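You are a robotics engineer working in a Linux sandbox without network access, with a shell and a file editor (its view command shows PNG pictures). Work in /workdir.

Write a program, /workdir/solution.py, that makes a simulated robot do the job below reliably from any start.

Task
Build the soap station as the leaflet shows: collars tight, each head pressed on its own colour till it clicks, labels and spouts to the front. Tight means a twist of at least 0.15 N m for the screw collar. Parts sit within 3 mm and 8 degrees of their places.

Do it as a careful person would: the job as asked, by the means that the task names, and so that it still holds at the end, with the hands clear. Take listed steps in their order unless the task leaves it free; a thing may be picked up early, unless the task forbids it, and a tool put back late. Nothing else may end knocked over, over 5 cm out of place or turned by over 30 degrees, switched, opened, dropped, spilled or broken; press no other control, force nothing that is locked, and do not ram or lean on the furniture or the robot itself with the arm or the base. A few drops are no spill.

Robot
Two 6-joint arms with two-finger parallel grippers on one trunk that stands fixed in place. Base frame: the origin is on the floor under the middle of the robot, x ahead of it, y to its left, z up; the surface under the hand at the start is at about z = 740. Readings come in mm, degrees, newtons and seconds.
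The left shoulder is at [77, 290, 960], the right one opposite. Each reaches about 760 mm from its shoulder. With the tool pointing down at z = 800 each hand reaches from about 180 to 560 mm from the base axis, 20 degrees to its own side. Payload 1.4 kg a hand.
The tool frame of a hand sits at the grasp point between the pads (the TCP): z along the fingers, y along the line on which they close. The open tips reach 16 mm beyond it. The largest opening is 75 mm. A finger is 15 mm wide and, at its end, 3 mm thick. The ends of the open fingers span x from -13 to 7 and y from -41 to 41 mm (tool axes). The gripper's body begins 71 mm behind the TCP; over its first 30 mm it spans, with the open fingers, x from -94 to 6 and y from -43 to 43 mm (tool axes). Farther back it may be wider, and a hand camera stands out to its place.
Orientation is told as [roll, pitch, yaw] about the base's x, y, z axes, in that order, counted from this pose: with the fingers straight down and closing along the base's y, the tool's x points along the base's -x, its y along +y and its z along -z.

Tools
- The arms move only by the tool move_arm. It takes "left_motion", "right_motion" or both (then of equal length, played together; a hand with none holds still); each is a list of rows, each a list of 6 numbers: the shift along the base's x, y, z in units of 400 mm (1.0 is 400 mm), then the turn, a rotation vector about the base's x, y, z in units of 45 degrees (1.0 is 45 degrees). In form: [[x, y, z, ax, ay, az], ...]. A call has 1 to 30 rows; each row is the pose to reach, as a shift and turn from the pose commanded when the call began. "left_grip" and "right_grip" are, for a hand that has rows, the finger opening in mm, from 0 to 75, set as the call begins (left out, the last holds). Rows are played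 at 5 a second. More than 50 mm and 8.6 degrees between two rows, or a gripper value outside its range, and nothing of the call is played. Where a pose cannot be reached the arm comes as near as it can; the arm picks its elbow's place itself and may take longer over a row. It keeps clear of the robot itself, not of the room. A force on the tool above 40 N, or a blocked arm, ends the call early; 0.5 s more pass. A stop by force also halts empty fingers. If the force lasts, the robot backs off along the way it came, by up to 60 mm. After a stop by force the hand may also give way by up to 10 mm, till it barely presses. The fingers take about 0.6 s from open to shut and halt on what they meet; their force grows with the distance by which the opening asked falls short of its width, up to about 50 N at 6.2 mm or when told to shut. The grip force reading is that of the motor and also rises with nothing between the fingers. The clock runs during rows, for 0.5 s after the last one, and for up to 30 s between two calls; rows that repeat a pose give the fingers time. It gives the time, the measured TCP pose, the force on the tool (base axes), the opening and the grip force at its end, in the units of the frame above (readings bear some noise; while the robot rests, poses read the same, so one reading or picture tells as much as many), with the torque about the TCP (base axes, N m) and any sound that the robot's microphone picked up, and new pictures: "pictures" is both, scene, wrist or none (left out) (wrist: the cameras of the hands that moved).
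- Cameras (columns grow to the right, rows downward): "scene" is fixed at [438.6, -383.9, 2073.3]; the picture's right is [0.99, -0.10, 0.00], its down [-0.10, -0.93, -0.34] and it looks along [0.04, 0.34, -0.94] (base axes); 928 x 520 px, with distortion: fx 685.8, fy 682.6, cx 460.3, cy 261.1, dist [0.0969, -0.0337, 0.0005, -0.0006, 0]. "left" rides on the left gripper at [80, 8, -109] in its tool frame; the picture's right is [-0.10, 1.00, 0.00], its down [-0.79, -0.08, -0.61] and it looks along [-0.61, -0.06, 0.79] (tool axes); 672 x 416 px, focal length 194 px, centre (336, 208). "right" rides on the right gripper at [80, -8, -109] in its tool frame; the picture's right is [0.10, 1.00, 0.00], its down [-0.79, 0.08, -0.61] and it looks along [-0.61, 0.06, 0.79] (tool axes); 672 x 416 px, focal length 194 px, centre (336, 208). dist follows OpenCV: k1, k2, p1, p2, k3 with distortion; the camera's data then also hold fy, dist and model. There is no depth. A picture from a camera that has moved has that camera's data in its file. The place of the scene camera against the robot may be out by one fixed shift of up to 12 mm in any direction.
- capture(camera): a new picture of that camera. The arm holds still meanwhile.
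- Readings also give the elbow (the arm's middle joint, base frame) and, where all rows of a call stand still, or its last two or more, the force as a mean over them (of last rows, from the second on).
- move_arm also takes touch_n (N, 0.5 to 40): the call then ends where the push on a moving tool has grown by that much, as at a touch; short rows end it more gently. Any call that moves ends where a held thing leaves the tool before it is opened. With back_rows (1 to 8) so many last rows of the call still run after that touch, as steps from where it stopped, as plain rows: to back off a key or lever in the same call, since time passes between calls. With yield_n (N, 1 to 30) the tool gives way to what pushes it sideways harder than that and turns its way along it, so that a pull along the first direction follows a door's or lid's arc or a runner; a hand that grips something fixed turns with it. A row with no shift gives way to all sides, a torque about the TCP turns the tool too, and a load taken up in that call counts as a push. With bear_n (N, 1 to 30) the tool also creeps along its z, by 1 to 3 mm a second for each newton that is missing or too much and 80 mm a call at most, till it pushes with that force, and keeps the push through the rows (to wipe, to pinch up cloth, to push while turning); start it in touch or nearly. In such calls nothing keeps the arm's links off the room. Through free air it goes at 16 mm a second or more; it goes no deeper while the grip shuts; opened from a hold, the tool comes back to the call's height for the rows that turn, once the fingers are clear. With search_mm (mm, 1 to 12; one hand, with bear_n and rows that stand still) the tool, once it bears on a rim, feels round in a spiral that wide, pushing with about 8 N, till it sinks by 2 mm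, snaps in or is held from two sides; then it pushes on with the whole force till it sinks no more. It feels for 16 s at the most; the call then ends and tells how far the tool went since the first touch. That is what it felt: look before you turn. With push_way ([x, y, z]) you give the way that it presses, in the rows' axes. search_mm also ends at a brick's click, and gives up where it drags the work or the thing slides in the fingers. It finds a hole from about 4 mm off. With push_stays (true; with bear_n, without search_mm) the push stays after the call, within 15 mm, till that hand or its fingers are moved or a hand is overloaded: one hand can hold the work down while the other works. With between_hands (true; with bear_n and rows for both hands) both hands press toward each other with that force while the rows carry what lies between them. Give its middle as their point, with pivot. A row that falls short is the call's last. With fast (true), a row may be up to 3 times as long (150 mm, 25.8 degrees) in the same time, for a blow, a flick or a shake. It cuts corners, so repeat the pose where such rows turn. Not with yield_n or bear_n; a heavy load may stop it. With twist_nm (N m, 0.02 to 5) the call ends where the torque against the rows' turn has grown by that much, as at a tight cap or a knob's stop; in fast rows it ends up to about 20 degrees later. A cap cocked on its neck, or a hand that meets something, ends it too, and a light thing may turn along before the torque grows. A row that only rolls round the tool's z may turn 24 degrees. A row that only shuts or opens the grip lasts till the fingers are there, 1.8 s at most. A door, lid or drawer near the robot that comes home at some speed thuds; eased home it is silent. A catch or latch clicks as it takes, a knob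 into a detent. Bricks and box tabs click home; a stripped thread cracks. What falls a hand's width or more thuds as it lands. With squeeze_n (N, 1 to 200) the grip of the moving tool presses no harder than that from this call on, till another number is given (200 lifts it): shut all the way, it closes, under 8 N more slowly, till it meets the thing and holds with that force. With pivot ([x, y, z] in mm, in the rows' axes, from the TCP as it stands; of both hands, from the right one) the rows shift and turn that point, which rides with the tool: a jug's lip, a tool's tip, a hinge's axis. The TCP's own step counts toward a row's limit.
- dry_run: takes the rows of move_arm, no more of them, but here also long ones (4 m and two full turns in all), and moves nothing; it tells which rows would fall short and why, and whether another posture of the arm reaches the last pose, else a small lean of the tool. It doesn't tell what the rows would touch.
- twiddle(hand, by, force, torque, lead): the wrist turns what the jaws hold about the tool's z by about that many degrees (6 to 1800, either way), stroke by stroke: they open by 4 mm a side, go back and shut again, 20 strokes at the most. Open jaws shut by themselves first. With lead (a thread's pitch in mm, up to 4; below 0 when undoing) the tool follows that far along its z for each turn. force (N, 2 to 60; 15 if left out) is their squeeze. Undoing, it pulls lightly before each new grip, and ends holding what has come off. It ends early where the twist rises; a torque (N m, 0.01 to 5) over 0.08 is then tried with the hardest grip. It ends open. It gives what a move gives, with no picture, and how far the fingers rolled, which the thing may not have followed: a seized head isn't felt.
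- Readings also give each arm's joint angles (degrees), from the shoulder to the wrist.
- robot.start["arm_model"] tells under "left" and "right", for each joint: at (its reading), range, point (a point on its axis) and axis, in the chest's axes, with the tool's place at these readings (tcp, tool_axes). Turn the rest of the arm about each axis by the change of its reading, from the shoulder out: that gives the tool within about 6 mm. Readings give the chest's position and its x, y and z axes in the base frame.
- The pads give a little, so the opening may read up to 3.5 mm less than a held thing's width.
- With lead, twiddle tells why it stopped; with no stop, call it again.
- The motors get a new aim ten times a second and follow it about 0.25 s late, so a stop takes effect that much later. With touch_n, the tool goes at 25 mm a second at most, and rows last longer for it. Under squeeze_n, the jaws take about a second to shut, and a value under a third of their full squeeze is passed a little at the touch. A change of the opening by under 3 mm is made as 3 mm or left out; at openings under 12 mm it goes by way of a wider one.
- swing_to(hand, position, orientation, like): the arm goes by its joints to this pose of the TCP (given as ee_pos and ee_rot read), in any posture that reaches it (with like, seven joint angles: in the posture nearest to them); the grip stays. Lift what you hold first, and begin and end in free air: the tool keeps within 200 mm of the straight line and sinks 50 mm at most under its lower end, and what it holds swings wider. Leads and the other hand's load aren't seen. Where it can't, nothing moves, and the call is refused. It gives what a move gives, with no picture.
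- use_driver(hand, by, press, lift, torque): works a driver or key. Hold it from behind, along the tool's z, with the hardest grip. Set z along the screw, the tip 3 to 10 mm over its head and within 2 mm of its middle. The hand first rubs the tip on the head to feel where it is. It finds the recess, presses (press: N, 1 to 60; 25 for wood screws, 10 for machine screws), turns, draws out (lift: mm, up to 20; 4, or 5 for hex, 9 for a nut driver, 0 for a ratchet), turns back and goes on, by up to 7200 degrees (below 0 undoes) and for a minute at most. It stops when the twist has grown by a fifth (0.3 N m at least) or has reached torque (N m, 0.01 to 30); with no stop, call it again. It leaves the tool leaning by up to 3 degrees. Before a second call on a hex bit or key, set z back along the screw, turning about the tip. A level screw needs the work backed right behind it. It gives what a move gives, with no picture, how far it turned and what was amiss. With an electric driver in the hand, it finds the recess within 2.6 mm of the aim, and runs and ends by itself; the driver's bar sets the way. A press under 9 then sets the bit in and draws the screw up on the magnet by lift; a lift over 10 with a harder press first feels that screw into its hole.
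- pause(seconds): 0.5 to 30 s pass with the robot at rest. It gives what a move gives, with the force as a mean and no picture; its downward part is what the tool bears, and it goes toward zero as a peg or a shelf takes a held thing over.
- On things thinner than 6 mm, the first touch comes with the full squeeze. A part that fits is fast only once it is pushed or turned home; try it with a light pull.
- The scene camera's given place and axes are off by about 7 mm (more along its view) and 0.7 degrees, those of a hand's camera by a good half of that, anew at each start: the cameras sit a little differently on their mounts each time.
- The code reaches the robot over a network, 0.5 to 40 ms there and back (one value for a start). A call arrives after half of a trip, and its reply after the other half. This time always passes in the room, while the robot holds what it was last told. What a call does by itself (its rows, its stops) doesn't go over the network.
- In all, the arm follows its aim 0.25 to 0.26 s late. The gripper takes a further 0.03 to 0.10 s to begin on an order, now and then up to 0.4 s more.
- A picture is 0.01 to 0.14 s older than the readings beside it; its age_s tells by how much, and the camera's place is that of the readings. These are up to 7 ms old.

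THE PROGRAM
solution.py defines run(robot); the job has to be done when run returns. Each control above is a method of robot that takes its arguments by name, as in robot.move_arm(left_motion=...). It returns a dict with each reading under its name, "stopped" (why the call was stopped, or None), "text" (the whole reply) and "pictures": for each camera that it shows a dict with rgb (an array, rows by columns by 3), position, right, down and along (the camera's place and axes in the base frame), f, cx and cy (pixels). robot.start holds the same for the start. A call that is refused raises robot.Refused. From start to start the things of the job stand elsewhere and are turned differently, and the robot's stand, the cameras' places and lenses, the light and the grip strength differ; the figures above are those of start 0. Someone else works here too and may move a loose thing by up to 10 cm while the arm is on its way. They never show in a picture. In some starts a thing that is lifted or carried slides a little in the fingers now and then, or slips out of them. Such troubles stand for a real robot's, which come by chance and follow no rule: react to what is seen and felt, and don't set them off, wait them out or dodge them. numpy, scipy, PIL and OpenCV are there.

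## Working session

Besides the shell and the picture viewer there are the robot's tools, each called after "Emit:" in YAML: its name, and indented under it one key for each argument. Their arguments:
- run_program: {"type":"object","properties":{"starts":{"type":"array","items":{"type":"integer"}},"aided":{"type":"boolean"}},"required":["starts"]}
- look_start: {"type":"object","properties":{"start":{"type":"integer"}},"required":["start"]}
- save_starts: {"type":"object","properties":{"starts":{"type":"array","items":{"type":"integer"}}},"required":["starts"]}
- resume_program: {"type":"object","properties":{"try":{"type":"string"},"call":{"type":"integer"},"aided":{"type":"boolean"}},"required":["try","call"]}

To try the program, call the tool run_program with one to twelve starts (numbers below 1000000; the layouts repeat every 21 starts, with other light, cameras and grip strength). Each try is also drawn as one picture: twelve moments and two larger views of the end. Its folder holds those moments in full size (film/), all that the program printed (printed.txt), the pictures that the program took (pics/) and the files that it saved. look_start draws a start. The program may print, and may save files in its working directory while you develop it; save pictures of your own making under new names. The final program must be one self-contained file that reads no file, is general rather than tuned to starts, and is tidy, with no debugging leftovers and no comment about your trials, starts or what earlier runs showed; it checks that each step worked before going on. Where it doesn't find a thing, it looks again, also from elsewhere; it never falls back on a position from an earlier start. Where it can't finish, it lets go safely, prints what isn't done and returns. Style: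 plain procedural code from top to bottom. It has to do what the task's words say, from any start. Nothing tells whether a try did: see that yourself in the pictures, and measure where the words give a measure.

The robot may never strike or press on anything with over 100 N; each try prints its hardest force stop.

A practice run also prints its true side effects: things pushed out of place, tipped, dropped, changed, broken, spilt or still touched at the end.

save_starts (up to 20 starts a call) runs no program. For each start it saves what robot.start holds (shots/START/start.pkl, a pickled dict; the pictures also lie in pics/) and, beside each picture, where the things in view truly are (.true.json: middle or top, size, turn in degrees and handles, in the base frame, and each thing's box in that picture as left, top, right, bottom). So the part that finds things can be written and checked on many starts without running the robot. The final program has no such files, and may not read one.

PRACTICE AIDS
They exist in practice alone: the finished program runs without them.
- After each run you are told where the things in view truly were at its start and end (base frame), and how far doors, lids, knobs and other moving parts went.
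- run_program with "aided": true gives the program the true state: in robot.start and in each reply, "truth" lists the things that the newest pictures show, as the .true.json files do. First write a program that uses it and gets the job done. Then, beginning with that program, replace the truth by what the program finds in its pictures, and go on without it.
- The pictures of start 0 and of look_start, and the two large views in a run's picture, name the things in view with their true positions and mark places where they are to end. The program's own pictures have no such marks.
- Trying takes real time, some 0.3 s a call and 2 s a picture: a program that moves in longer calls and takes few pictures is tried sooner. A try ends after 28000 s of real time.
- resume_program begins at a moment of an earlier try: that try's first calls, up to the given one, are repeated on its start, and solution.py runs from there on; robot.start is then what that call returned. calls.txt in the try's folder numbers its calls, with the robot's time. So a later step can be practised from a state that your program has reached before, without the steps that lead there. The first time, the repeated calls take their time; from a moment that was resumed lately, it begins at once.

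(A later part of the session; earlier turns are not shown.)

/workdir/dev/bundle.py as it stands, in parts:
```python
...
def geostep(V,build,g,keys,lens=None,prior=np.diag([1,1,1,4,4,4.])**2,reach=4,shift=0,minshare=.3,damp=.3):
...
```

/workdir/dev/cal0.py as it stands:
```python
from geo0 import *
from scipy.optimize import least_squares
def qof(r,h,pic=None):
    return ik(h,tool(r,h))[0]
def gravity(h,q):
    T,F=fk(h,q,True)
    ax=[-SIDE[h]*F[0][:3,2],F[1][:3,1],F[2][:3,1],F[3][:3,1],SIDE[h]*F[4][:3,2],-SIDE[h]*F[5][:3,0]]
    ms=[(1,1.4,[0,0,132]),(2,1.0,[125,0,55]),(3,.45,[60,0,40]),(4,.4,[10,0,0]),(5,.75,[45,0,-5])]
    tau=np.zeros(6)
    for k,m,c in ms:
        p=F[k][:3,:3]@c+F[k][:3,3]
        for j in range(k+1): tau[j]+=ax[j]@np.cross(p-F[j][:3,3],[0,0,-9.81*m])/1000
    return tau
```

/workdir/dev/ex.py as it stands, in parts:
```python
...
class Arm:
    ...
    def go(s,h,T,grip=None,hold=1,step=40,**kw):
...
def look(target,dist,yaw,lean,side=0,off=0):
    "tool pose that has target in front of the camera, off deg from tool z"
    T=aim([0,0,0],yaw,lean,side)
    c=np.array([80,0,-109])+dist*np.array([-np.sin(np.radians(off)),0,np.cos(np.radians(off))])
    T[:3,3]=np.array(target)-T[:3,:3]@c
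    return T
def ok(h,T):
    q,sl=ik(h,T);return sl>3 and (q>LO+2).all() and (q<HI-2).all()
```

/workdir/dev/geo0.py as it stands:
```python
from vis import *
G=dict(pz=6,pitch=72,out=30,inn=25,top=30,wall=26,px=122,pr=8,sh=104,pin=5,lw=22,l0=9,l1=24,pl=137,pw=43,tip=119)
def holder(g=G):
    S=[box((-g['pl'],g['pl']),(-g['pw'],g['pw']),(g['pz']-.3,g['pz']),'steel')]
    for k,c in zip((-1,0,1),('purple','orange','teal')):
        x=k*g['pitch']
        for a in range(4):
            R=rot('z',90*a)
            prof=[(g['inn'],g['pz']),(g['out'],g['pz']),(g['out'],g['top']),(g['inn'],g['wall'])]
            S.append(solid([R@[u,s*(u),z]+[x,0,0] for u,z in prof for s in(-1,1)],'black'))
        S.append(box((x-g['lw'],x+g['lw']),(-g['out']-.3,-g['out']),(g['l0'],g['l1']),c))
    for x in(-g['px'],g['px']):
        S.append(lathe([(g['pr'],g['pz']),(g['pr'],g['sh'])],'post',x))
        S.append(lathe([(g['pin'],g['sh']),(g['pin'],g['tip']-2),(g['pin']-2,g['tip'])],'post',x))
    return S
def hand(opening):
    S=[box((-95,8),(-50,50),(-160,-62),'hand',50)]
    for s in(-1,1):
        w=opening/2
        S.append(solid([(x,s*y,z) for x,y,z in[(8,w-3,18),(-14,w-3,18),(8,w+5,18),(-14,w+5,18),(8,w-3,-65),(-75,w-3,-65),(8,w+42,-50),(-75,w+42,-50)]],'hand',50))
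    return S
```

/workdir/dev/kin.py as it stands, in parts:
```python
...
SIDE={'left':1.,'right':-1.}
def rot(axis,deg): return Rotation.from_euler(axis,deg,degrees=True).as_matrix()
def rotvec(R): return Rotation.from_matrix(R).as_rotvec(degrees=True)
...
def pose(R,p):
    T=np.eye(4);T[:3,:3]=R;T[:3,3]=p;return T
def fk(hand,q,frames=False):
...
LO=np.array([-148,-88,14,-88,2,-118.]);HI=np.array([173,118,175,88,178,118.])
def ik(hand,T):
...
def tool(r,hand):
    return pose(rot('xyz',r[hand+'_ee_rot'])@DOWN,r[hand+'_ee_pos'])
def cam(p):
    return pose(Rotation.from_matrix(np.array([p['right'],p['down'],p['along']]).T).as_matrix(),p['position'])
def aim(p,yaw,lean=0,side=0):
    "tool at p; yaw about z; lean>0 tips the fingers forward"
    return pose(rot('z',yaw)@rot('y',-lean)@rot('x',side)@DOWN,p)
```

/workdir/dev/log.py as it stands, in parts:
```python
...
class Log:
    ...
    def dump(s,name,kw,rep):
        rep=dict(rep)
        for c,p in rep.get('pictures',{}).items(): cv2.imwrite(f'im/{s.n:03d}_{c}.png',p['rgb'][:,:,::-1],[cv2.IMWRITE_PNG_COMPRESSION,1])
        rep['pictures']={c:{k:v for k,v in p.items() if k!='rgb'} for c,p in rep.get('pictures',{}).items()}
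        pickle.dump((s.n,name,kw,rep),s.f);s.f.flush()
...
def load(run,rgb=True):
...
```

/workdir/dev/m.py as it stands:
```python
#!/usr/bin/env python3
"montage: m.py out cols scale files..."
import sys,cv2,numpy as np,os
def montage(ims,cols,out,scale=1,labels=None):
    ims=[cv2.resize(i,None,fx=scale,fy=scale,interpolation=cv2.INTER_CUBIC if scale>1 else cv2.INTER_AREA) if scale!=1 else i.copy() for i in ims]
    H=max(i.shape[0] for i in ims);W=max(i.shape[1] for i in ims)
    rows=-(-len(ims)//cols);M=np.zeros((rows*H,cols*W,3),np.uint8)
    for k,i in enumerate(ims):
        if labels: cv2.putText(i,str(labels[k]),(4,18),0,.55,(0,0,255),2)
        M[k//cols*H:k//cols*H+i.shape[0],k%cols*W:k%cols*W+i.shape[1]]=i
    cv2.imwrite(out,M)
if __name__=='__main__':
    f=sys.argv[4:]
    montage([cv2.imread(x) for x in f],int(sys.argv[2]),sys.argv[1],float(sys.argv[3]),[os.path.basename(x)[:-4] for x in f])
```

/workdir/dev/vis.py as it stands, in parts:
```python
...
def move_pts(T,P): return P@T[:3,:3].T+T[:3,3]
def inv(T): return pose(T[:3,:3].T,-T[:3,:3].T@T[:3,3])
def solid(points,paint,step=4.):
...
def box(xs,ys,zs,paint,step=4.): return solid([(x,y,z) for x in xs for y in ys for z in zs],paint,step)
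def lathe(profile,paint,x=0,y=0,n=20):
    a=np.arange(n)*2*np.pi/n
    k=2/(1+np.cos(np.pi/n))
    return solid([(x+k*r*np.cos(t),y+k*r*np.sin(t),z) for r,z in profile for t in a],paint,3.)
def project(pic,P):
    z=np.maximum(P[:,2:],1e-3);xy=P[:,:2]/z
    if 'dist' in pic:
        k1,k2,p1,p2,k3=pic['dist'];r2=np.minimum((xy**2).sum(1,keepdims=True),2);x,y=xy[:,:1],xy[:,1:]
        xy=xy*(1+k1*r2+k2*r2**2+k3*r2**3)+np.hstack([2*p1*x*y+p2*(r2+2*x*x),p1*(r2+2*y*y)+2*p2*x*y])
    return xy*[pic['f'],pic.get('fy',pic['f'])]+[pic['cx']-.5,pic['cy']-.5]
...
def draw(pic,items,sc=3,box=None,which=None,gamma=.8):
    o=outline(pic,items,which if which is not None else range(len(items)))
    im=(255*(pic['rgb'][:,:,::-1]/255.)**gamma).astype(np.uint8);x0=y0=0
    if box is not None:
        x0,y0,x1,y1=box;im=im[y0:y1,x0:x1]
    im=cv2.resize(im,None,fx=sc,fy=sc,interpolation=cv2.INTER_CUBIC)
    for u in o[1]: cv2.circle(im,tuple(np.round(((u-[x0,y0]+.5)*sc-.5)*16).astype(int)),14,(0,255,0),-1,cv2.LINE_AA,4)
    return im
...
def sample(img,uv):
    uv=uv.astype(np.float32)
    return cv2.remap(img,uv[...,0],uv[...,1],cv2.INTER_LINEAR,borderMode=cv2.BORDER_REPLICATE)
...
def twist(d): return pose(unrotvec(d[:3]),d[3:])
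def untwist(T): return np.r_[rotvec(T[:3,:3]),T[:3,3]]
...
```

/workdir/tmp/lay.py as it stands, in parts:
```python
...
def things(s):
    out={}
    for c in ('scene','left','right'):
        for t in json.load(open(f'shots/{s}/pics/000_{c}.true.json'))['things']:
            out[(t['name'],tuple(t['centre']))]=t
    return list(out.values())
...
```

```bash
cd /workdir; sed -n 1,12p tmp/t2.py; cat > tmp/g1.py <<'EOF'
import sys,pickle;sys.path.insert(0,'/workdir/dev')
from bundle import *
from log import load
from m import montage
import scipy.linalg as sl
np.set_printoptions(precision=1,suppress=True,linewidth=170)
C=load('runs/006_start1');g,old=pickle.load(open('tmp/v6b.pkl','rb'));X,mt=pickle.load(open('tmp/fing.pkl','rb'))
H=pose(rot('z',-93),[428,101,742]);cal={}
for h in SIDE:
    W=[dict(o) for o in old if o['h']==h and o['sh']>.5]
    M=inv(tool(C[0][3],h))@cam(C[0][3]['pictures'][h])@twist(mt[1,h])
    for v in W: v['q']=qof(C[v['n']][3],h);v['L']=sl.cholesky(np.linalg.inv(np.linalg.inv(v['H']*.5)+np.diag([.1,.1,.1,.4,.4,.4])**2))
    B=pose(np.eye(3),[60,300*SIDE[h],960])
    cp=lambda q,x,h=h,M=M,B=B:B@twist(x[6:12])@inv(B)@fk(h,q+x[:6])@M@twist(x[12:])
    pr=np.r_[[3]*6,[1]*3,[10]*3,[.2]*3,[1]*3]
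    r=least_squares(lambda x:np.concatenate([v['L']@untwist(inv(v['T'])@inv(cp(v['q'],x))@H) for v in W]+[x/pr]),np.zeros(18));print(h,r.cost,r.x)
    cal[h]=(cp,r.x)
cams={}
for n,_,kw,r in C:
    for h in SIDE:
        if h in r['pictures'] and h+'_ee_pos' in r: cams[n,h]=(cal[h][0](qof(r,h),cal[h][1]),inv(tool(r,h))@cam(r['pictures'][h])@twist(mt[1,h]),r[h+'_opening'])
pickle.dump(cams,open('tmp/cams6.pkl','wb'))
EOF
python tmp/g1.py
cat > tmp/g2.py <<'EOF'
import sys,pickle;sys.path.insert(0,'/workdir/dev')
from bundle import *
from log import load
from m import montage
np.set_printoptions(precision=1,suppress=True,linewidth=170)
C=load('runs/006_start1');cams=pickle.load(open('tmp/cams6.pkl','rb'))
def bottle(g,c='teal'):
    a=np.radians([0,45,90]);cr=3
    pts=[rot('z',90*k)@[24-cr+cr*np.cos(t)-i,24-cr+cr*np.sin(t)-i,z] for k in range(4) for t in a for z,i in((0,1.5),(2,0),(g['hb']-2,0),(g['hb'],1.5))]
    return [solid(pts,c),lathe([(g['rn'],g['hb']),(g['rn'],g['top'])],c),lathe([(g['rb'],g['top']),(g['rb'],g['top']+.1)],'hole'),box((-g['lw'],g['lw']),(-24.2,-24),(g['l0'],g['l1']),'label')]
def head(g,c):
    return [lathe([(g['r1'],0),(g['r1'],g['z1'])],c),lathe([(13.5,g['z1']),(13.5,g['top']-1),(12.5,g['top'])],c),box((-g['sw'],g['sw']),(-g['sl'],0),(g['s0'],g['s1']),c)]
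def views(T,ns):
    V=[]
    for n,h in ns:
        Tc,M,op=cams[n,h];V.append(dict(n=n,h=h,p=C[n][3]['pictures'][h],T=inv(Tc)@T,Tc=Tc,oth=[(inv(M),s) for s in hand(op)]))
    return V
def show(V,S,sc=5,r=60):
    out=[]
    for v in V:
        u=project(v['p'],move_pts(v['T'],np.vstack([s['corners'] for s in S]).mean(0)[None]))[0].astype(int);u=np.clip(u,r,[672-r,416-r])
        out.append(draw(v['p'],[(v['T'],s) for s in S]+v['oth'],sc,(u[0]-r,u[1]-r,u[0]+r,u[1]+r),range(len(S))))
        W=v['Tc']@v['T'];print(v['n'],W[:3,3],rotvec(W[:3,:3]),round(v['sh'],2))
    return out
pr=np.diag([.3,.3,2,4,4,2.])**2
if __name__=='__main__':
    ims=[]
    g=dict(hb=88,rn=12,top=118,rb=8.5,lw=18,l0=25,l1=70)
    V=views(pose(rot('z',91),[613,300,740]),[(30,'left'),(33,'left'),(36,'left')])
    for it in range(8): geostep(V,bottle,g,['hb','rn','top','rb'],prior=pr,shift=10*(it==0))
    ims+=show(V,bottle(g),2,100)
    V=views(pose(rot('z',-46),[609,594,740]),[(27,'left')])
    for it in range(8): geostep(V,lambda g:bottle(g,'orange'),g,['lw','l0','l1'],prior=pr,shift=10*(it==0))
    ims+=show(V,bottle(g,'orange'),2,100)
    g=dict(r1=11,z1=8,top=18,sw=4,sl=40,s0=10,s1=17)
    V=views(pose(rot('z',110),[515,342,740]),[(24,'left'),(27,'left'),(36,'left')])
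    for it in range(8): geostep(V,lambda g:head(g,'orange'),g,list(g),prior=pr,shift=20*(it==0))
    ims+=show(V,head(g,'orange'),4,50)
    V=views(pose(rot('z',-106),[431,276,740]),[(27,'left')])
    for it in range(8): geostep(V,lambda g:head(g,'purple'),g,list(g),prior=pr,shift=20*(it==0))
    ims+=show(V,head(g,'purple'),2.5,80)
    montage(ims,4,'tmp/a.png')
EOF
python tmp/g2.py | awk 'NR%8==0 || /\[/'
```

```text
import sys,time,pickle;sys.path.insert(0,'/workdir/dev')
from geo0 import *
from log import load
from m import montage
np.set_printoptions(precision=2,suppress=True,linewidth=170)
C=load('runs/006_start1');H=pose(rot('z',-93),[428,101,740])
V=[]
for n,_,kw,r in C:
    for h,p in r['pictures'].items():
        if h!='scene' and n not in(0,30,33,70,73,36,27):
            V.append(dict(n=n,h=h,p=p,r=r,T=inv(cam(p))@H,oth=[(inv(cam(p))@tool(r,h),s) for s in hand(r[h+'_opening'])]))
g=dict(G);keys=[k for k in g if k not in('pl','pw','tip')]
left 94.64157121545797 [ -0.4   0.4  -1.1  -3.5  -1.5   2.6   0.5  -0.1   0.  -20.5   4.3  -0.9   0.   -0.1  -0.1   0.4   1.3  -4.2]
right 130.2453152872823 [-0.3  0.4 -0.4 -0.5 -0.8  0.5 -0.6 -0.5 -0.  -4.5 -1.9 -1.   0.1  0.2  0.2 -0.7  1.6 -3.9]
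0.596 0.232 hb=90.1 rn=12.0 top=119.2 rb=8.2 lw=18.0 l0=25.0 l1=70.0 
30 [617.2 302.6 739. ] [-0.2 -0.4 90.9] 0.52
33 [617.9 300.3 738.7] [-0.4 -0.5 91. ] 0.67
36 [618.6 304.8 739.2] [-0.1  0.1 90.7] 0.6
0.697 0.189 hb=90.1 rn=12.0 top=119.2 rb=8.2 lw=19.6 l0=25.0 l1=70.1 
27 [612.8 600.4 740.7] [  0.6  -0.3 -45.6] 0.7
0.757 0.155 r1=11.4 z1=10.1 top=17.3 sw=4.0 sl=40.1 s0=12.1 s1=16.5 
24 [507.7 338.2 735. ] [  0.1  -0.2 109.9] 0.74
27 [505.6 338.5 738.1] [ -0.   -0.1 109.9] 0.76
36 [504.5 341.9 739. ] [  0.    0.2 110.2] 0.77
0.674 0.299 r1=11.4 z1=10.1 top=17.5 sw=4.0 sl=40.1 s0=12.3 s1=16.8 
27 [444.7 271.7 738.1] [  -0.2    0.3 -106.8] 0.68
```

View /workdir/tmp/a.png

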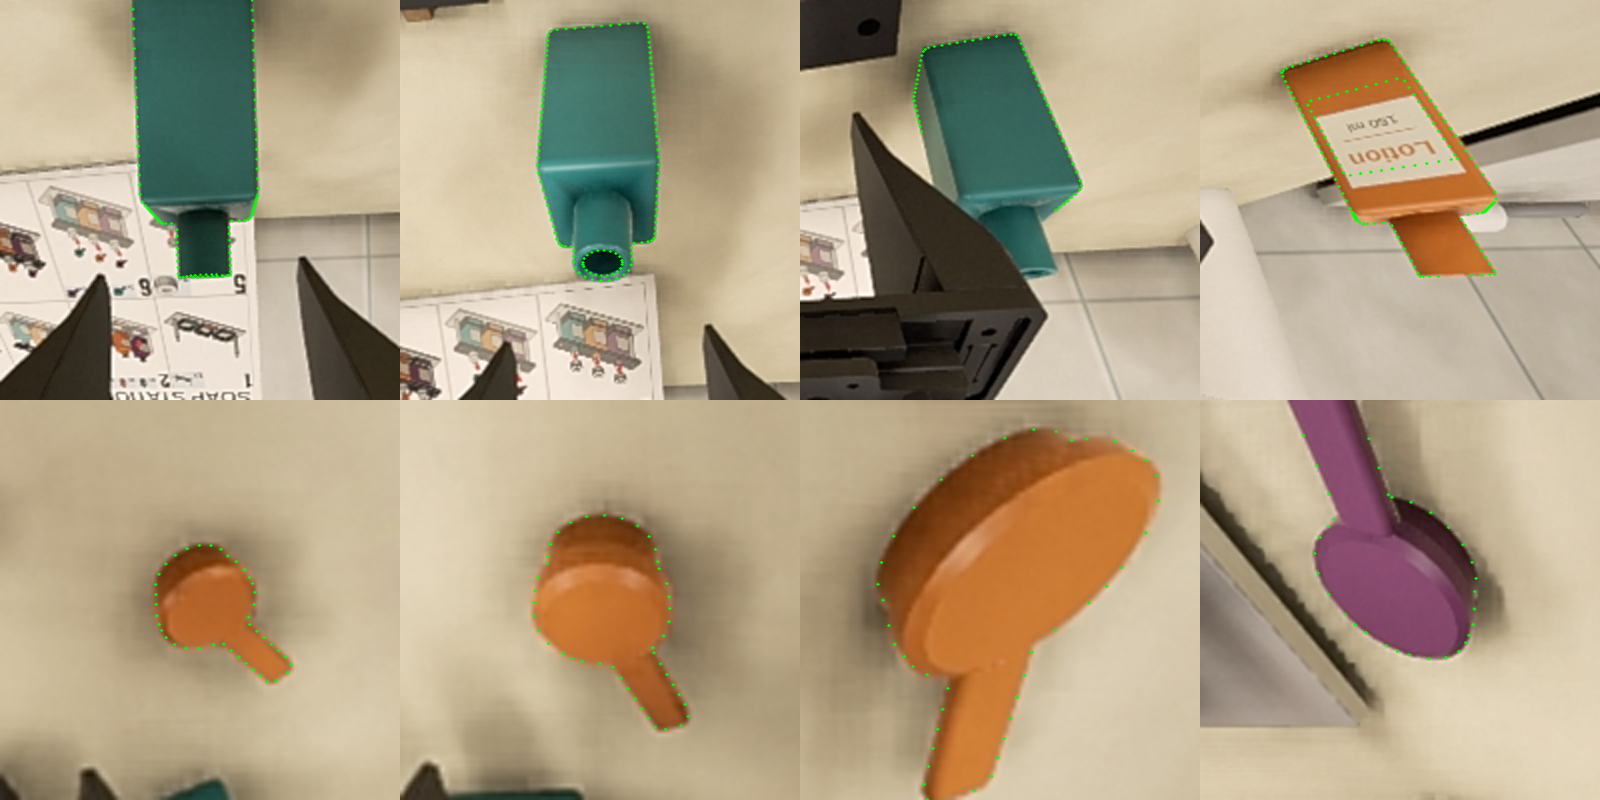

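```bash
cd /workdir; cat > tmp/g3.py <<'EOF'
import sys;sys.path.insert(0,'/workdir/tmp')
from g2 import *
def block(g):
    S=[box((-90,90),(-27.5,27.5),(0,100),'wood')]
    for x in(-60,0,60):
        S+=[lathe([(g['rf'],g['f0']),(g['rf'],g['f1'])],'white',x),lathe([(g['rb'],g['f1']),(g['rb'],g['b1'])],'white',x),lathe([(g['rs'],g['b1']),(g['rs'],g['top'])],'white',x)]
    return S
def collar(g): return [lathe([(16.5,0),(16.5,g['top']-1),(15.5,g['top'])],'chrome'),lathe([(g['rh'],g['top']),(g['rh'],g['top']+.1)],'hole')]
def bar(g): return [box((-135,135),(-g['w'],g['w']),(0,g['t']),'black')]
ims=[]
g=dict(rf=12,f0=100.5,f1=102,rb=6.5,b1=120,rs=3.2,top=132)
V=views(pose(rot('z',-73),[593,-175,740]),[(70,'right'),(73,'right')])
for it in range(8): geostep(V,block,g,list(g),prior=pr,shift=10*(it==0))
ims+=show(V,block(g),2.5,140)
g=dict(top=18,rh=7.5)
V=views(pose(rot('z',0),[402,-84,740]),[(64,'right'),(67,'right')])+views(pose(rot('z',0),[484,-105,740]),[(70,'right')])
for it in range(8): geostep(V,collar,g,list(g),prior=pr,shift=10*(it==0))
ims+=show(V,collar(g),7,50)
g=dict(w=21,t=11)
V=views(pose(rot('z',-89),[552,123,752]),[(27,'left'),(36,'left'),(70,'right')])
for it in range(8): geostep(V,bar,g,list(g),prior=pr,shift=10*(it==0))
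show(V,bar(g))
v=V[1];p=v['p'];xs,ys=np.meshgrid(np.arange(-140,140,.4),np.arange(-35,35,.4))
uv=project(p,move_pts(v['T'],np.c_[xs.ravel(),ys.ravel(),np.full(xs.size,g['t'])])).reshape(*xs.shape,2)
o=(255*(sample(p['rgb'],uv)[:,:,::-1]/255)**.5).astype(np.uint8)
for x,r in((-122,4.5),(-75,13),(0,13),(75,13),(122,4.5)): cv2.circle(o,(int((x+140)/.4),int(35/.4)),int(r/.4),(0,255,0),1)
ims.append(np.vstack([o,(255*(sample(p['rgb'],uv)[:,:,::-1]/255)**.5).astype(np.uint8)]))
montage(ims,3,'tmp/a.png')
EOF
python tmp/g3.py | awk '/\[/{if(l)print l;l="";print;next}{l=$0}'
```

```text
0.796 0.258 rf=11.7 f0=100.6 f1=102.5 rb=6.5 b1=118.7 rs=3.4 top=131.5 
70 [ 594.1 -175.1  744. ] [  0.3  -0.5 -72.7] 0.84
73 [ 594.5 -176.3  742.1] [  0.2  -0.8 -72.7] 0.75
0.516 0.404 top=18.6 rh=6.8 
64 [406.1 -83.3 747.4] [-0.3  0.1 -0.4] 0.35
67 [404.3 -84.5 738.7] [-0.3 -1.2  0.9] 0.58
70 [ 484.1 -105.9  743.6] [1.1 0.4 0.3] 0.62
0.746 0.272 w=21.0 t=10.8 
27 [527.4 144.5 766.3] [  0.9  -0.3 -88.7] 0.65
36 [551.4 125.  754.8] [  0.7   0.2 -88.4] 0.77
70 [549.5 119.  758.6] [ -0.2  -0.9 -89.1] 0.81
```

View /workdir/tmp/a.png

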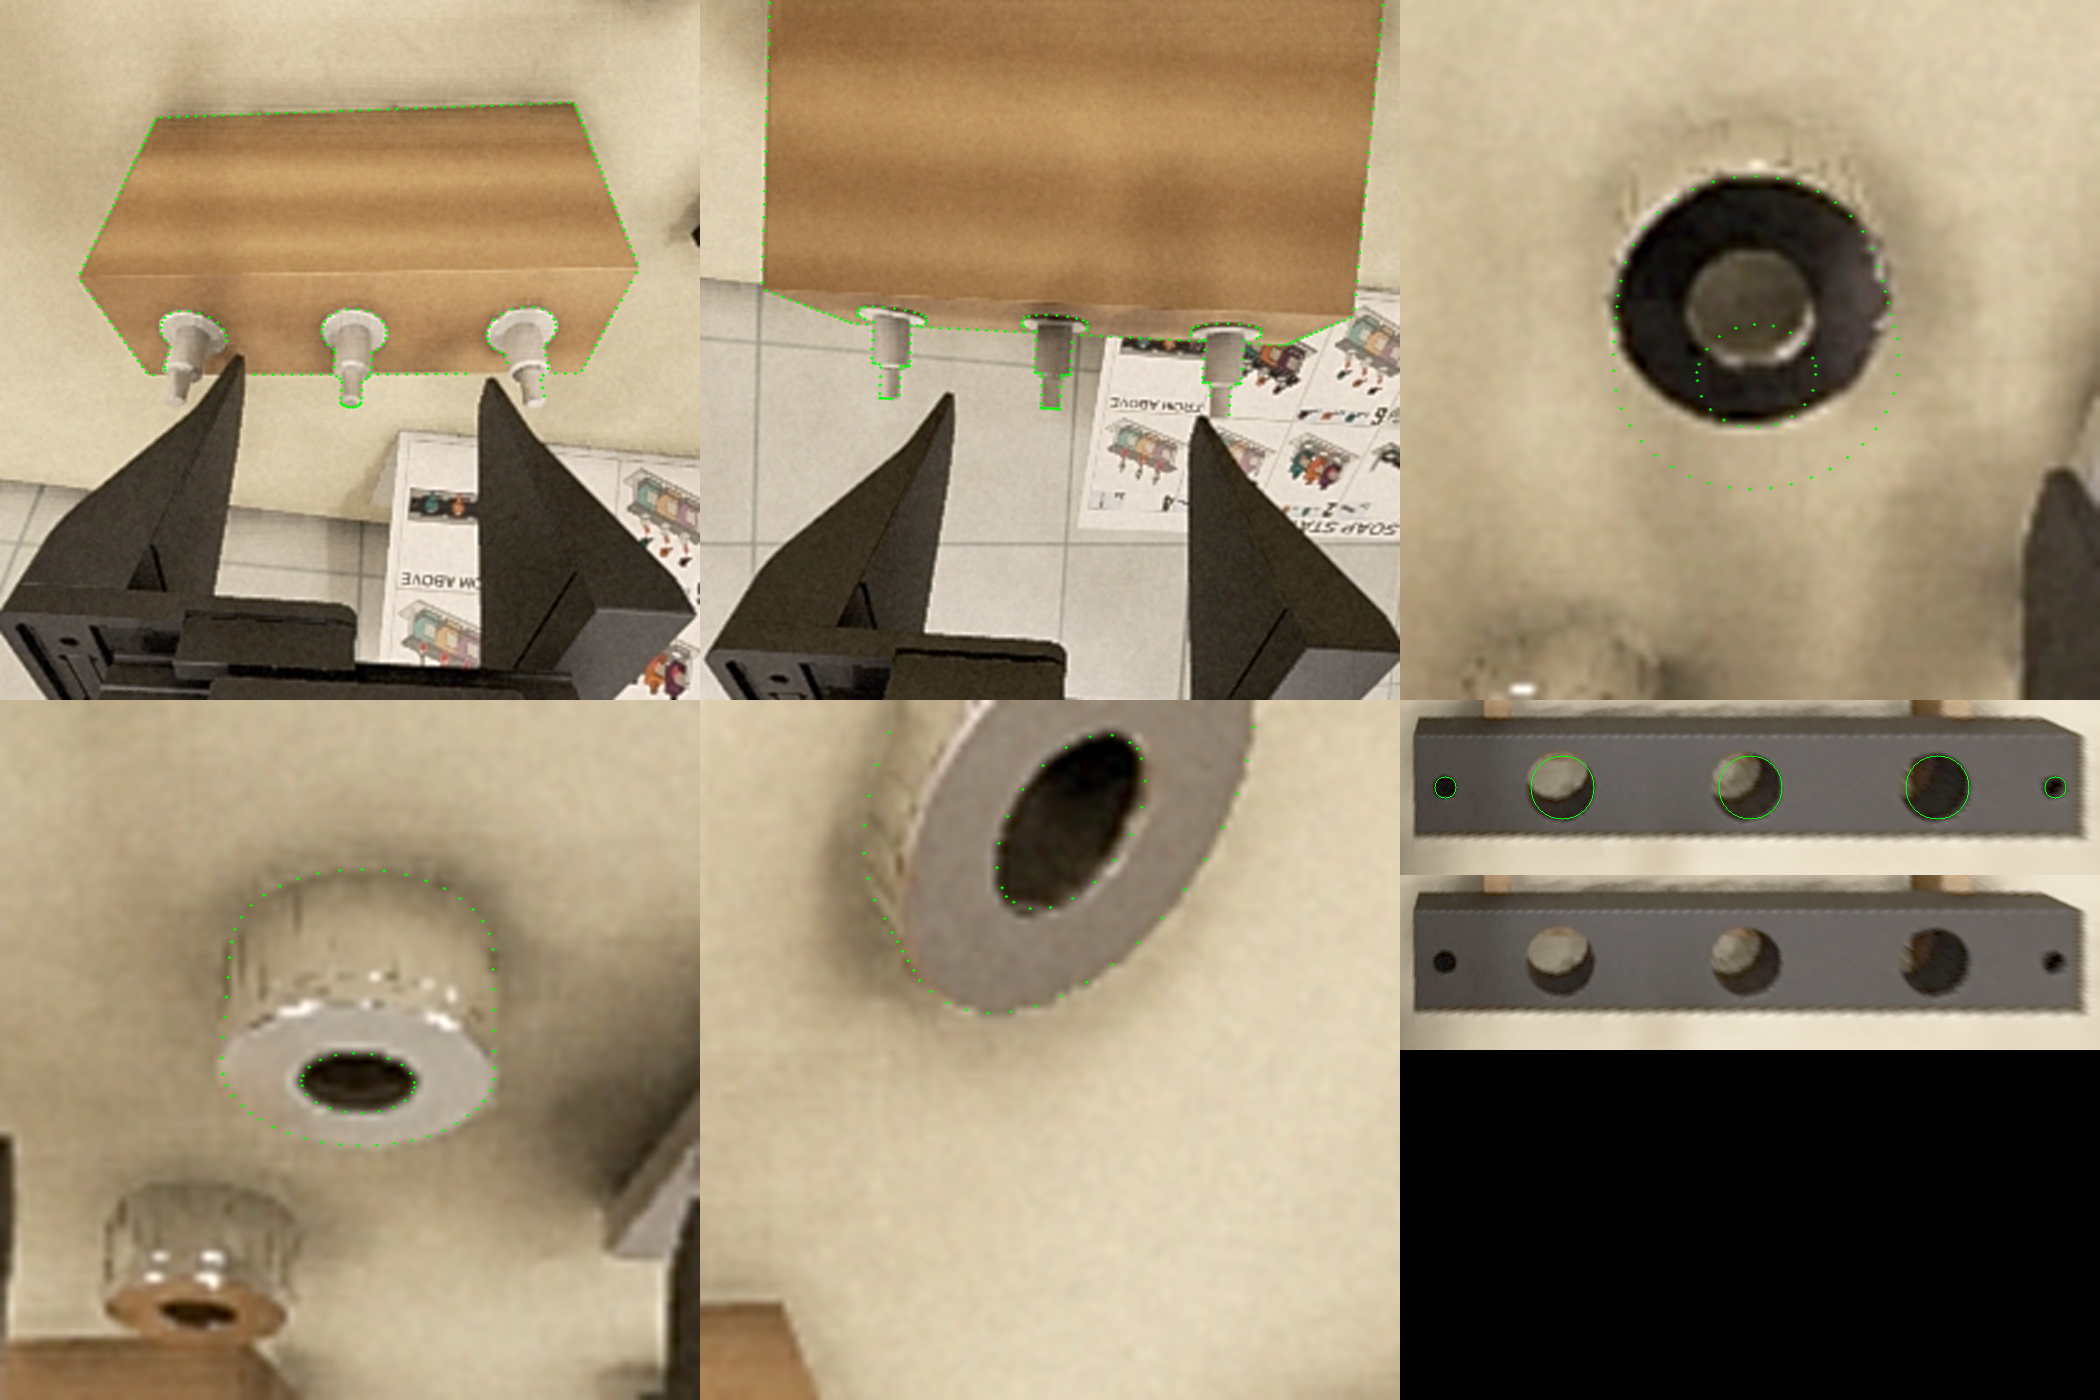

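```bash
cd /workdir
cat > tmp/r1.py <<'EOF'
import sys;sys.path.insert(0,'/workdir/dev');sys.path.insert(0,'/workdir/tmp')
from ex import *
from lay import things
def rng(h,p,lean=0):
    ys=[y for y in range(-180,180,5) if ok(h,aim(p,y,lean))]
    return len(ys)*5
for s in range(21):
    T=things(s)+things(s+21 if s+21<40 else s)
    H=[t for t in T if t['name']=='soap station holder'][0];B=[t for t in T if t['name']=='locking bar'][0]
    out=[]
    for k in(-1,0,1):
        p=np.array(H['centre'])+rot('z',H['yaw'])@[75*k,0,0];p[2]=872
        out.append('(%3d %3d|%3d %3d)'%(np.hypot(p[0]-60,p[1]-300),rng('left',p),np.hypot(p[0]-60,p[1]+300),rng('right',p)))
    d=lambda t:'%d/%d'%tuple(np.hypot(t['centre'][0]-60,t['centre'][1]-y) for y in(300,-300))
    seen={}
    for t in T: seen[(t['name'],round(t['centre'][0]/8),round(t['centre'][1]/8))]=t
    f=lambda n:' '.join(d(t) for t in seen.values() if n in t['name'])
    print(s,H['yaw'],*out,'bar',d(B),B['yaw'],'\n     bot',f('bottle'),' head',f('head'),' col',f('collar'),' ins',f('insert'))
EOF
python tmp/r1.py
```

```text
0 -24.0 (467 200|412 245) (537   0|451 245) (608   0|498  80) bar 494/609 -63.0 
     bot 326/392 459/816 310/669  head 296/541 172/514 162/719  col 661/609 745/533 806/621  ins 709/722 762/736 815/754
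1 -93.0 (392 245|603   0) (418 240|544   0) (455 240|488 110) bar 522/648 -89.0 
     bot 258/673 622/1049 553/815  head 371/685 456/786 464/937  col 586/466 514/404 682/410  ins 662/546 713/547 765/555
2 93.0 (546   0|467 205) (496  90|505  60) (452 240|551   0) bar 593/636 -101.0 
     bot 554/768 635/833 424/855  head 339/597 318/657 421/711  col 633/445 687/325 757/360  ins 798/566 820/539 845/518
3 72.0 (537   0|406 245) (503  70|464 245) (479 140|526  10) bar 618/567 -90.0 
     bot 547/722 640/688 198/545  head 433/608 458/690 322/691  col 615/319 725/407 693/302  ins 806/581 840/568 876/561
4 -92.0 (362 245|577   0) (393 245|517  40) (435 245|460 240) bar 527/628 -81.0 
     bot 506/902 467/746 420/790  head 330/678 236/604 429/931  col 445/322 591/408 592/208  ins 629/495 688/511 746/534
5 -80.0 (451 245|620   0) (491 100|579   0) (540   0|544   0) bar 608/682 -90.0 
     bot 630/970 250/533 640/872  head 501/770 437/775 475/850  col 500/392 615/448 605/336  ins 681/541 736/553 793/573
6 -78.0 (396 240|576   0) (444 245|532   0) (498  80|496  90) bar 574/652 -92.0 
     bot 369/827 600/974 463/816  head 320/643 318/722 452/882  col 547/352 597/440 621/301  ins 655/514 697/499 741/491
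7 -81.0 (420 240|580   0) (465 220|535   0) (516  30|499  90) bar 666/704 -83.0 
     bot 701/957 606/814 435/863  head 469/716 350/741 479/805  col 670/537 693/500 712/374  ins 786/611 835/619 886/633
8 -99.0 (488 110|553   0) (520  20|499  80) (560   0|451 240) bar 640/630 -70.0 
     bot 696/895 522/715 359/651  head 446/650 439/765 394/789  col 647/388 752/463 711/475  ins 766/581 816/589 867/603
9 -75.0 (467 195|366 245) (537   0|343 245) (609   0|335 245) bar 671/516 -100.0 
     bot 539/593 473/781 500/664  head 455/529 382/580 377/703  col 708/254 752/389 749/314  ins 867/572 884/545 903/523
10 -88.0 (441 240|599   0) (476 160|549   0) (520  25|505  70) bar 618/651 -93.0 
     bot 400/396 514/909 622/912  head 402/684 272/614 388/825  col 514/357 631/285 715/414  ins 687/505 745/525 804/552
11 -99.0 (437 240|564   0) (464 230|504  65) (502  70|449 245) bar 556/609 -94.0 
     bot 500/742 507/819 506/875  head 377/669 358/744 417/861  col 539/324 653/500 634/384  ins 702/483 743/471 787/467
12 -89.0 (459 245|580   0) (496  90|531   0) (542   0|489 105) bar 606/612 -93.0 
     bot 533/791 255/681 448/366  head 308/572 448/672 478/820  col 598/420 650/258 727/314  ins 751/519 794/514 840/516
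13 -102.0 (429 240|593   0) (448 240|529   0) (479 150|469 180) bar 569/641 -78.0 
     bot 679/862 569/860 403/709 570/861  head 518/770 470/806 405/833  col 618/432 692/401 817/508  ins 753/609 807/623 860/641
14 90.0 (455 245|505  60) (417 245|558   0) (389 245|616   0) bar 584/728 -100.0 
     bot 305/684 603/996 511/842  head 391/724 428/807 434/885  col 547/462 467/383 530/323  ins 750/647 762/609 780/577
15 -91.0 (484 125|543   0) (525  10|497  85) (574   0|459 240) bar 631/591 -89.0 
     bot 603/755 573/847 457/407  head 445/627 306/494 256/569  col 598/249 629/374 694/375  ins 720/478 778/501 836/529
16 -86.0 (550   0|394 245) (613   0|372 245) (678   0|364 245) bar 683/496 -77.0 
     bot 647/723 498/238 522/625  head 420/367 490/516 268/554  col 816/411 750/311 873/325  ins 875/531 925/548 977/572
17 -90.0 (430 240|622   0) (458 240|568   0) (497  85|519  30) bar 596/638 -88.0 
     bot 284/683 635/1021 547/801  head 400/725 448/827 443/902  col 434/437 597/405 704/424  ins 720/582 751/560 785/542
18 -45.0 (403 245|591   0) (472 170|589   0) (543   0|596   0) bar 568/712 -47.0 
     bot 291/454 413/775 453/475  head 303/599 222/579 165/610  col 628/480 717/519 793/595  ins 732/730 773/727 818/729
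19 -36.0 (327 245|433 240) (401 245|434 240) (476 150|448 240) bar 535/686 -20.0 
     bot 303/732 364/710 401/802  head 303/572 251/631 235/767  col 634/582 687/521 787/550  ins 738/779 771/766 808/758
20 -97.0 (498  90|514  40) (538   0|465 225) (584   0|423 240) bar 640/617 -96.0 
     bot 211/588 578/743 332/752  head 429/601 363/538 500/797  col 614/278 738/457 699/243  ins 808/555 847/550 890/551
```

```bash
cd /workdir; cat > tmp/r2.py <<'EOF'
import sys;sys.path.insert(0,'/workdir/dev');sys.path.insert(0,'/workdir/tmp')
from ex import *
from lay import things
def slack(h,T):
    q,sl=ik(h,T);return sl if (q>LO+2).all() and (q<HI-2).all() else -999
for s in range(21):
    T=things(s)+things(s+21 if s+21<40 else s)
    H=[t for t in T if t['name']=='soap station holder'][0];B=[t for t in T if t['name']=='locking bar'][0]
    TB=pose(rot('z',B['yaw']),B['centre']);TH=pose(rot('z',H['yaw']+180*round((B['yaw']-H['yaw'])/180)),H['centre'][:2]+[848])
    out=[]
    for off in(0,37):
      for al in(0,10,15,20):
        best=max((min(slack(h,TB@G),slack(h,TH@G)),h[0],y,l) for h in SIDE for y in(0,180) for l in range(-40,61,10) for sd in(-al,al) for o in {off,-off} for G in[aim([o,0,7],y,l,sd)])
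        out.append('%4d%s%3d'%(best[0],best[1],best[3]))
    print(s,B['centre'][:2],*out,'gap',round((np.linalg.inv(TH)@TB)[1,3]))
EOF
python tmp/r2.py
```

```text
0 [515.0, 106.0]  169l 60  151l 60  140l 60  127l 60  201l 60  182l 60  169l 60  156l 60 gap 189
1 [552.0, 123.0]   59l 60  109l 60  130l 60  149l 60   61l 60  107l 60  129l 60  150l 60 gap 123
2 [596.0, 44.0]   28r 60   56r 60   68r 60   78r 60   45r 60   76r 60   89r 60  100r 60 gap 137
3 [570.0, -50.0]   39r 60   83r 60  102r 60  118r 60   39r 60   87r 60  107r 60  125r 60 gap 130
4 [547.0, 98.0]   97l 60  137l 60  154l 60  168l 60  101l 60  145l 60  163l 60  179l 60 gap 152
5 [627.0, 79.0] -999r 60   29l 60   49l 60   67l 60 -999r 60   30l 60   52l 60   71l 60 gap 126
6 [591.0, 80.0]   10l 60   59l 60   80l 60   98l 60   10l 60   57l 60   80l 60  101l 60 gap 148
7 [675.0, 44.0] -999r 60 -999r 60   14l 60   29l 60 -999r 60    7l 60   25l 60   40l 60 gap 212
8 [620.0, -11.0]   36l 60   61l 60   71l 60   79l 60   58l 60   85l 60   96l 60  105l 60 gap 145
9 [555.0, -154.0]   88r 60  133r 60  152r 60  169r 60   85r 60  136r 60  157r 60  175r 60 gap 181
10 [619.0, 35.0] -999r 60   23l 60   43l 60   60l 60 -999r 60   35r 60   51r 60   65r 60 gap 145
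11 [558.0, 52.0]   42r 60   83l 60  103l 60  121l 60   56r 60   91r 60  105r 60  125l 60 gap 113
12 [591.0, 6.0]   20r 60   58r 60   73r 60   87r 60   29r 60   69r 60   86r 60  101r 60 gap 114
13 [582.0, 73.0]   70l 60  106l 60  121l 60  134l 60   80l 60  119l 60  135l 60  149l 60 gap 135
14 [627.0, 158.0] -999r 60 -999r 60   16l 30   38l 40 -999r 60 -999r 60   22l 60   47l 60 gap 193
15 [592.0, -41.0]   12r 60   57r 60   76r 60   92r 60   14l 60   60r 60   81r 60   99r 60 gap 118
16 [543.0, -184.0]   37r 10   79r 10  100r 20  121r 20   38l 60   81r 30  102r 30  124r 40 gap 126
17 [598.0, 43.0]   17l 60   60l 60   78l 60   93l 60   20l 60   66l 60   85l 60  102l 60 gap 128
18 [609.0, 154.0]  124l 60  144l 60  151l 60  156l 60  151l 60  172l 60  180l 60  186l 60 gap 120
19 [575.0, 154.0]  184l 60  183l 60  181l 60  176l 60  220l 60  220l 60  217l 60  213l 60 gap 238
20 [612.0, -24.0]   15r 60   53r 60   68r 60   82r 60   23r 60   64r 60   81r 60   95r 60 gap 147
```

```bash
cd /workdir; cat > solution.py <<'EOF'
import sys;sys.path.insert(0,'/workdir/dev')
from ex import *
from log import Log
def run(robot):
    robot=Log(robot);A=Arm(robot)
    A.go('left',aim([330,150,960],0),hold=2)
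    A.go('right',aim([330,-150,1000],0),hold=2)
    T=look([360,150,1050],330,90,50,0,5);print(ik('right',T))
    A.go('right',aim([330,-150,1000],45,30),hold=2)
    A.go('right',T,hold=3,pictures='wrist')
    A.go('left',aim([330,200,960],-90),hold=3);robot.capture(camera='right')
    A.go('left',aim([330,200,960],-45),grip=20,hold=3);robot.capture(camera='right')
    A.go('left',aim([380,200,1000],0,60),grip=75,hold=3);robot.capture(camera='right')
EOF
```

```text
(no output)
```

Emit:
run_program:
  starts: [1]

```text
start 1: the program ran to its end; ended at 19 s after 10 calls; force stops 0; side effects: none; picture: runs/007_start1/film.png
truly, at the start (base frame, mm): soap station holder middle [428.0, 101.0, 799.0], turned -93.0 degrees; locking bar middle [552.0, 123.0, 757.0], turned -89.0 degrees; soap bottle middle [317.0, 323.0, 799.0], turned 109.0 degrees; pump insert middle [575.0, -117.0, 808.0], turned -73.0 degrees; lotion bottle middle [609.0, 594.0, 799.0], turned -46.0 degrees; pump insert middle [593.0, -175.0, 808.0], turned -73.0 degrees; gel bottle middle [613.0, 300.0, 799.0], turned 91.0 degrees; pump insert middle [611.0, -232.0, 808.0], turned -73.0 degrees; screw collar middle [484.0, -105.0, 749.0], turned 117.0 degrees; pump head middle [431.0, 276.0, 749.0], turned -106.0 degrees; screw collar middle [402.0, -84.0, 749.0], turned -102.0 degrees; pump head middle [515.0, 342.0, 749.0], turned 110.0 degrees; screw collar middle [467.0, -248.0, 749.0], turned -60.0 degrees; pump head middle [450.0, 553.0, 749.0], turned 40.0 degrees; pump holder middle [593.0, -175.0, 790.0], turned -73.0 degrees
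truly, at the end (base frame, mm): soap station holder middle [428.0, 101.0, 799.0], turned -93.0 degrees; locking bar middle [552.0, 123.0, 757.0], turned -89.0 degrees; soap bottle middle [317.0, 323.0, 799.0], turned 109.0 degrees; pump insert middle [575.0, -117.0, 808.0], turned -73.0 degrees; lotion bottle middle [609.0, 594.0, 799.0], turned -46.0 degrees; pump insert middle [593.0, -175.0, 808.0], turned -73.0 degrees; gel bottle middle [613.0, 300.0, 799.0], turned 91.0 degrees; pump insert middle [611.0, -232.0, 808.0], turned -73.0 degrees; screw collar middle [484.0, -105.0, 749.0], turned 117.0 degrees; pump head middle [431.0, 276.0, 749.0], turned -106.0 degrees; screw collar middle [402.0, -84.0, 749.0], turned -102.0 degrees; pump head middle [515.0, 342.0, 749.0], turned 110.0 degrees; screw collar middle [467.0, -248.0, 749.0], turned -60.0 degrees; pump head middle [450.0, 553.0, 749.0], turned 40.0 degrees; bar rest middle [552.0, 123.0, 746.0], turned -89.0 degrees
1 left [330. 150. 960.] err [ 0.5  4.6 -0.6] [ 0.1  0.2 -0.4] F [-4.0, 1.8, -1.6] 74.9 
2 right [ 330. -150. 1000.] err [1.2 1.  1.8] [ 0.3 -0.4  0.4] F [-4.0, -2.3, -2.3] 74.9 
(array([ 35.7,  33.1,  13.8,  98.4,  51.5, -41.8]), np.float64(-46.77001603036729))
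3 right [ 330. -150. 1000.] err [ 0.3 -0.4 -1. ] [-0.3  0.2 -0.1] F [1.9, 0.5, 0.2] 74.9 
4 right [ 360.    14.6 1230.5] err [ -7.8 -36.5 -50.4] [ -4.    1.6 -10.2] F [-3.3, -2.5, -4.5] 74.9 
5 left [330. 200. 960.] err [-0.2  0.  -0.2] [0.1 0.1 0.6] F [2.8, -1.4, 1.2] 74.9 
7 left [330. 200. 960.] err [0.8 0.3 0.9] [-0.1 -0.2 -0.4] F [-2.8, 0.9, -0.5] 19.9 
9 left [ 380.  200. 1000.] err [-0.4  0.  -0.1] [ 0.1  0.3 -0.4] F [2.0, -1.3, 2.1] 74.9
```

```bash
cd /workdir/runs/007_start1; python ../../dev/m.py ../../tmp/a.png 2 1.3 im/004_right.png im/006_right.png im/008_right.png im/010_right.png; ls film
```

```text
00_0s.png
01_0s.png
02_5s.png
03_5s.png
04_5s.png
05_13s.png
06_13s.png
07_19s.png
08_19s.png
09_19s.png
10_19s.png
11_19s.png
```

View /workdir/tmp/a.png

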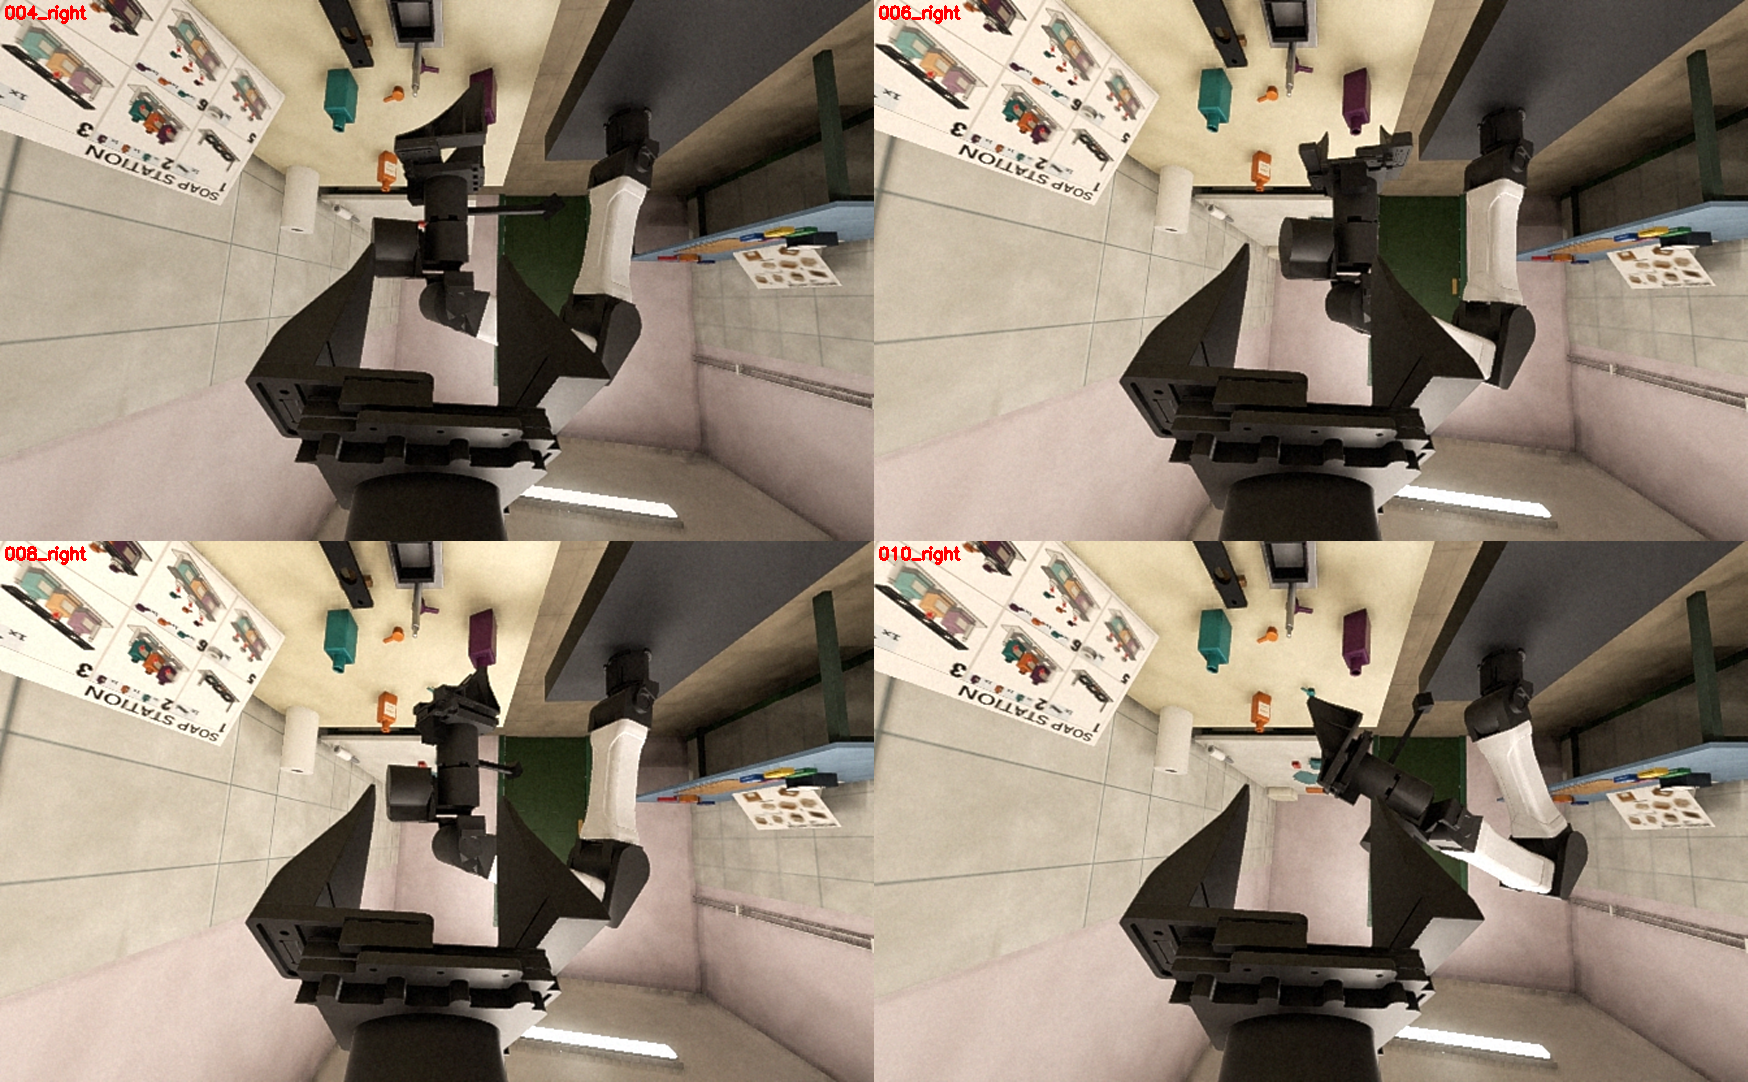

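```bash
cd /workdir; cat > tmp/h1.py <<'EOF'
import sys,pickle;sys.path.insert(0,'/workdir/dev')
from vis import *
from log import load
from m import montage
C=load('runs/007_start1');X,mt=pickle.load(open('tmp/fing.pkl','rb'))
def hand(op):
    S=[box((-94,6),(-43,43),(-90,-71),'black'),lathe([(30,-200),(30,-90)],'black',-44),box((-15,75),(3,13),(-124,-112),'black'),lathe([(15,-128),(15,-102)],'black',84,8)]
    for s in(-1,1):
        S.append(solid([(x,s*(op/2+y),z) for z,x0,t in((17,-7,2),(-13,-30,6.5)) for x in(x0,7.5) for y in(0,t)],'black'))
        S.append(solid([(x,s*(op/2+y),z) for z,x0,t in((-13,-30,6.5),(-54,-88,24),(-71,-94,24)) for x in(x0,7.5) for y in(0,t)],'black'))
    return S
B=lambda h:pose(np.eye(3),[60,300*SIDE[h],960])
x=dict(left=np.array([-0.4,0.4,-1.1,-3.5,-1.5,2.6,0.5,-0.1,0,-20.5,4.3,-0.9]),right=np.array([-0.3,0.4,-0.4,-0.5,-0.8,0.5,-0.6,-0.5,0,-4.5,-1.9,-1]))
tt=lambda h,r:B(h)@twist(x[h][6:])@inv(B(h))@fk(h,ik(h,tool(r,h))[0]+x[h][:6])
Tc=tt('right',C[4][3])@inv(tool(C[4][3],'right'))@cam(C[4][3]['pictures']['right'])@twist(mt[1,'right'])
ims=[]
for n,k in((4,4),(6,5),(10,9)):
    p=C[n][3]['pictures']['right'];r=C[k][3];T=inv(Tc)@tt('left',r)
    ims.append(draw(p,[(T,s) for s in hand(r['left_opening'])],3.5,(280,50,460,270),gamma=.5))
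montage(ims,3,'tmp/a.png')
EOF
python tmp/h1.py
```

```text
(no output)
```

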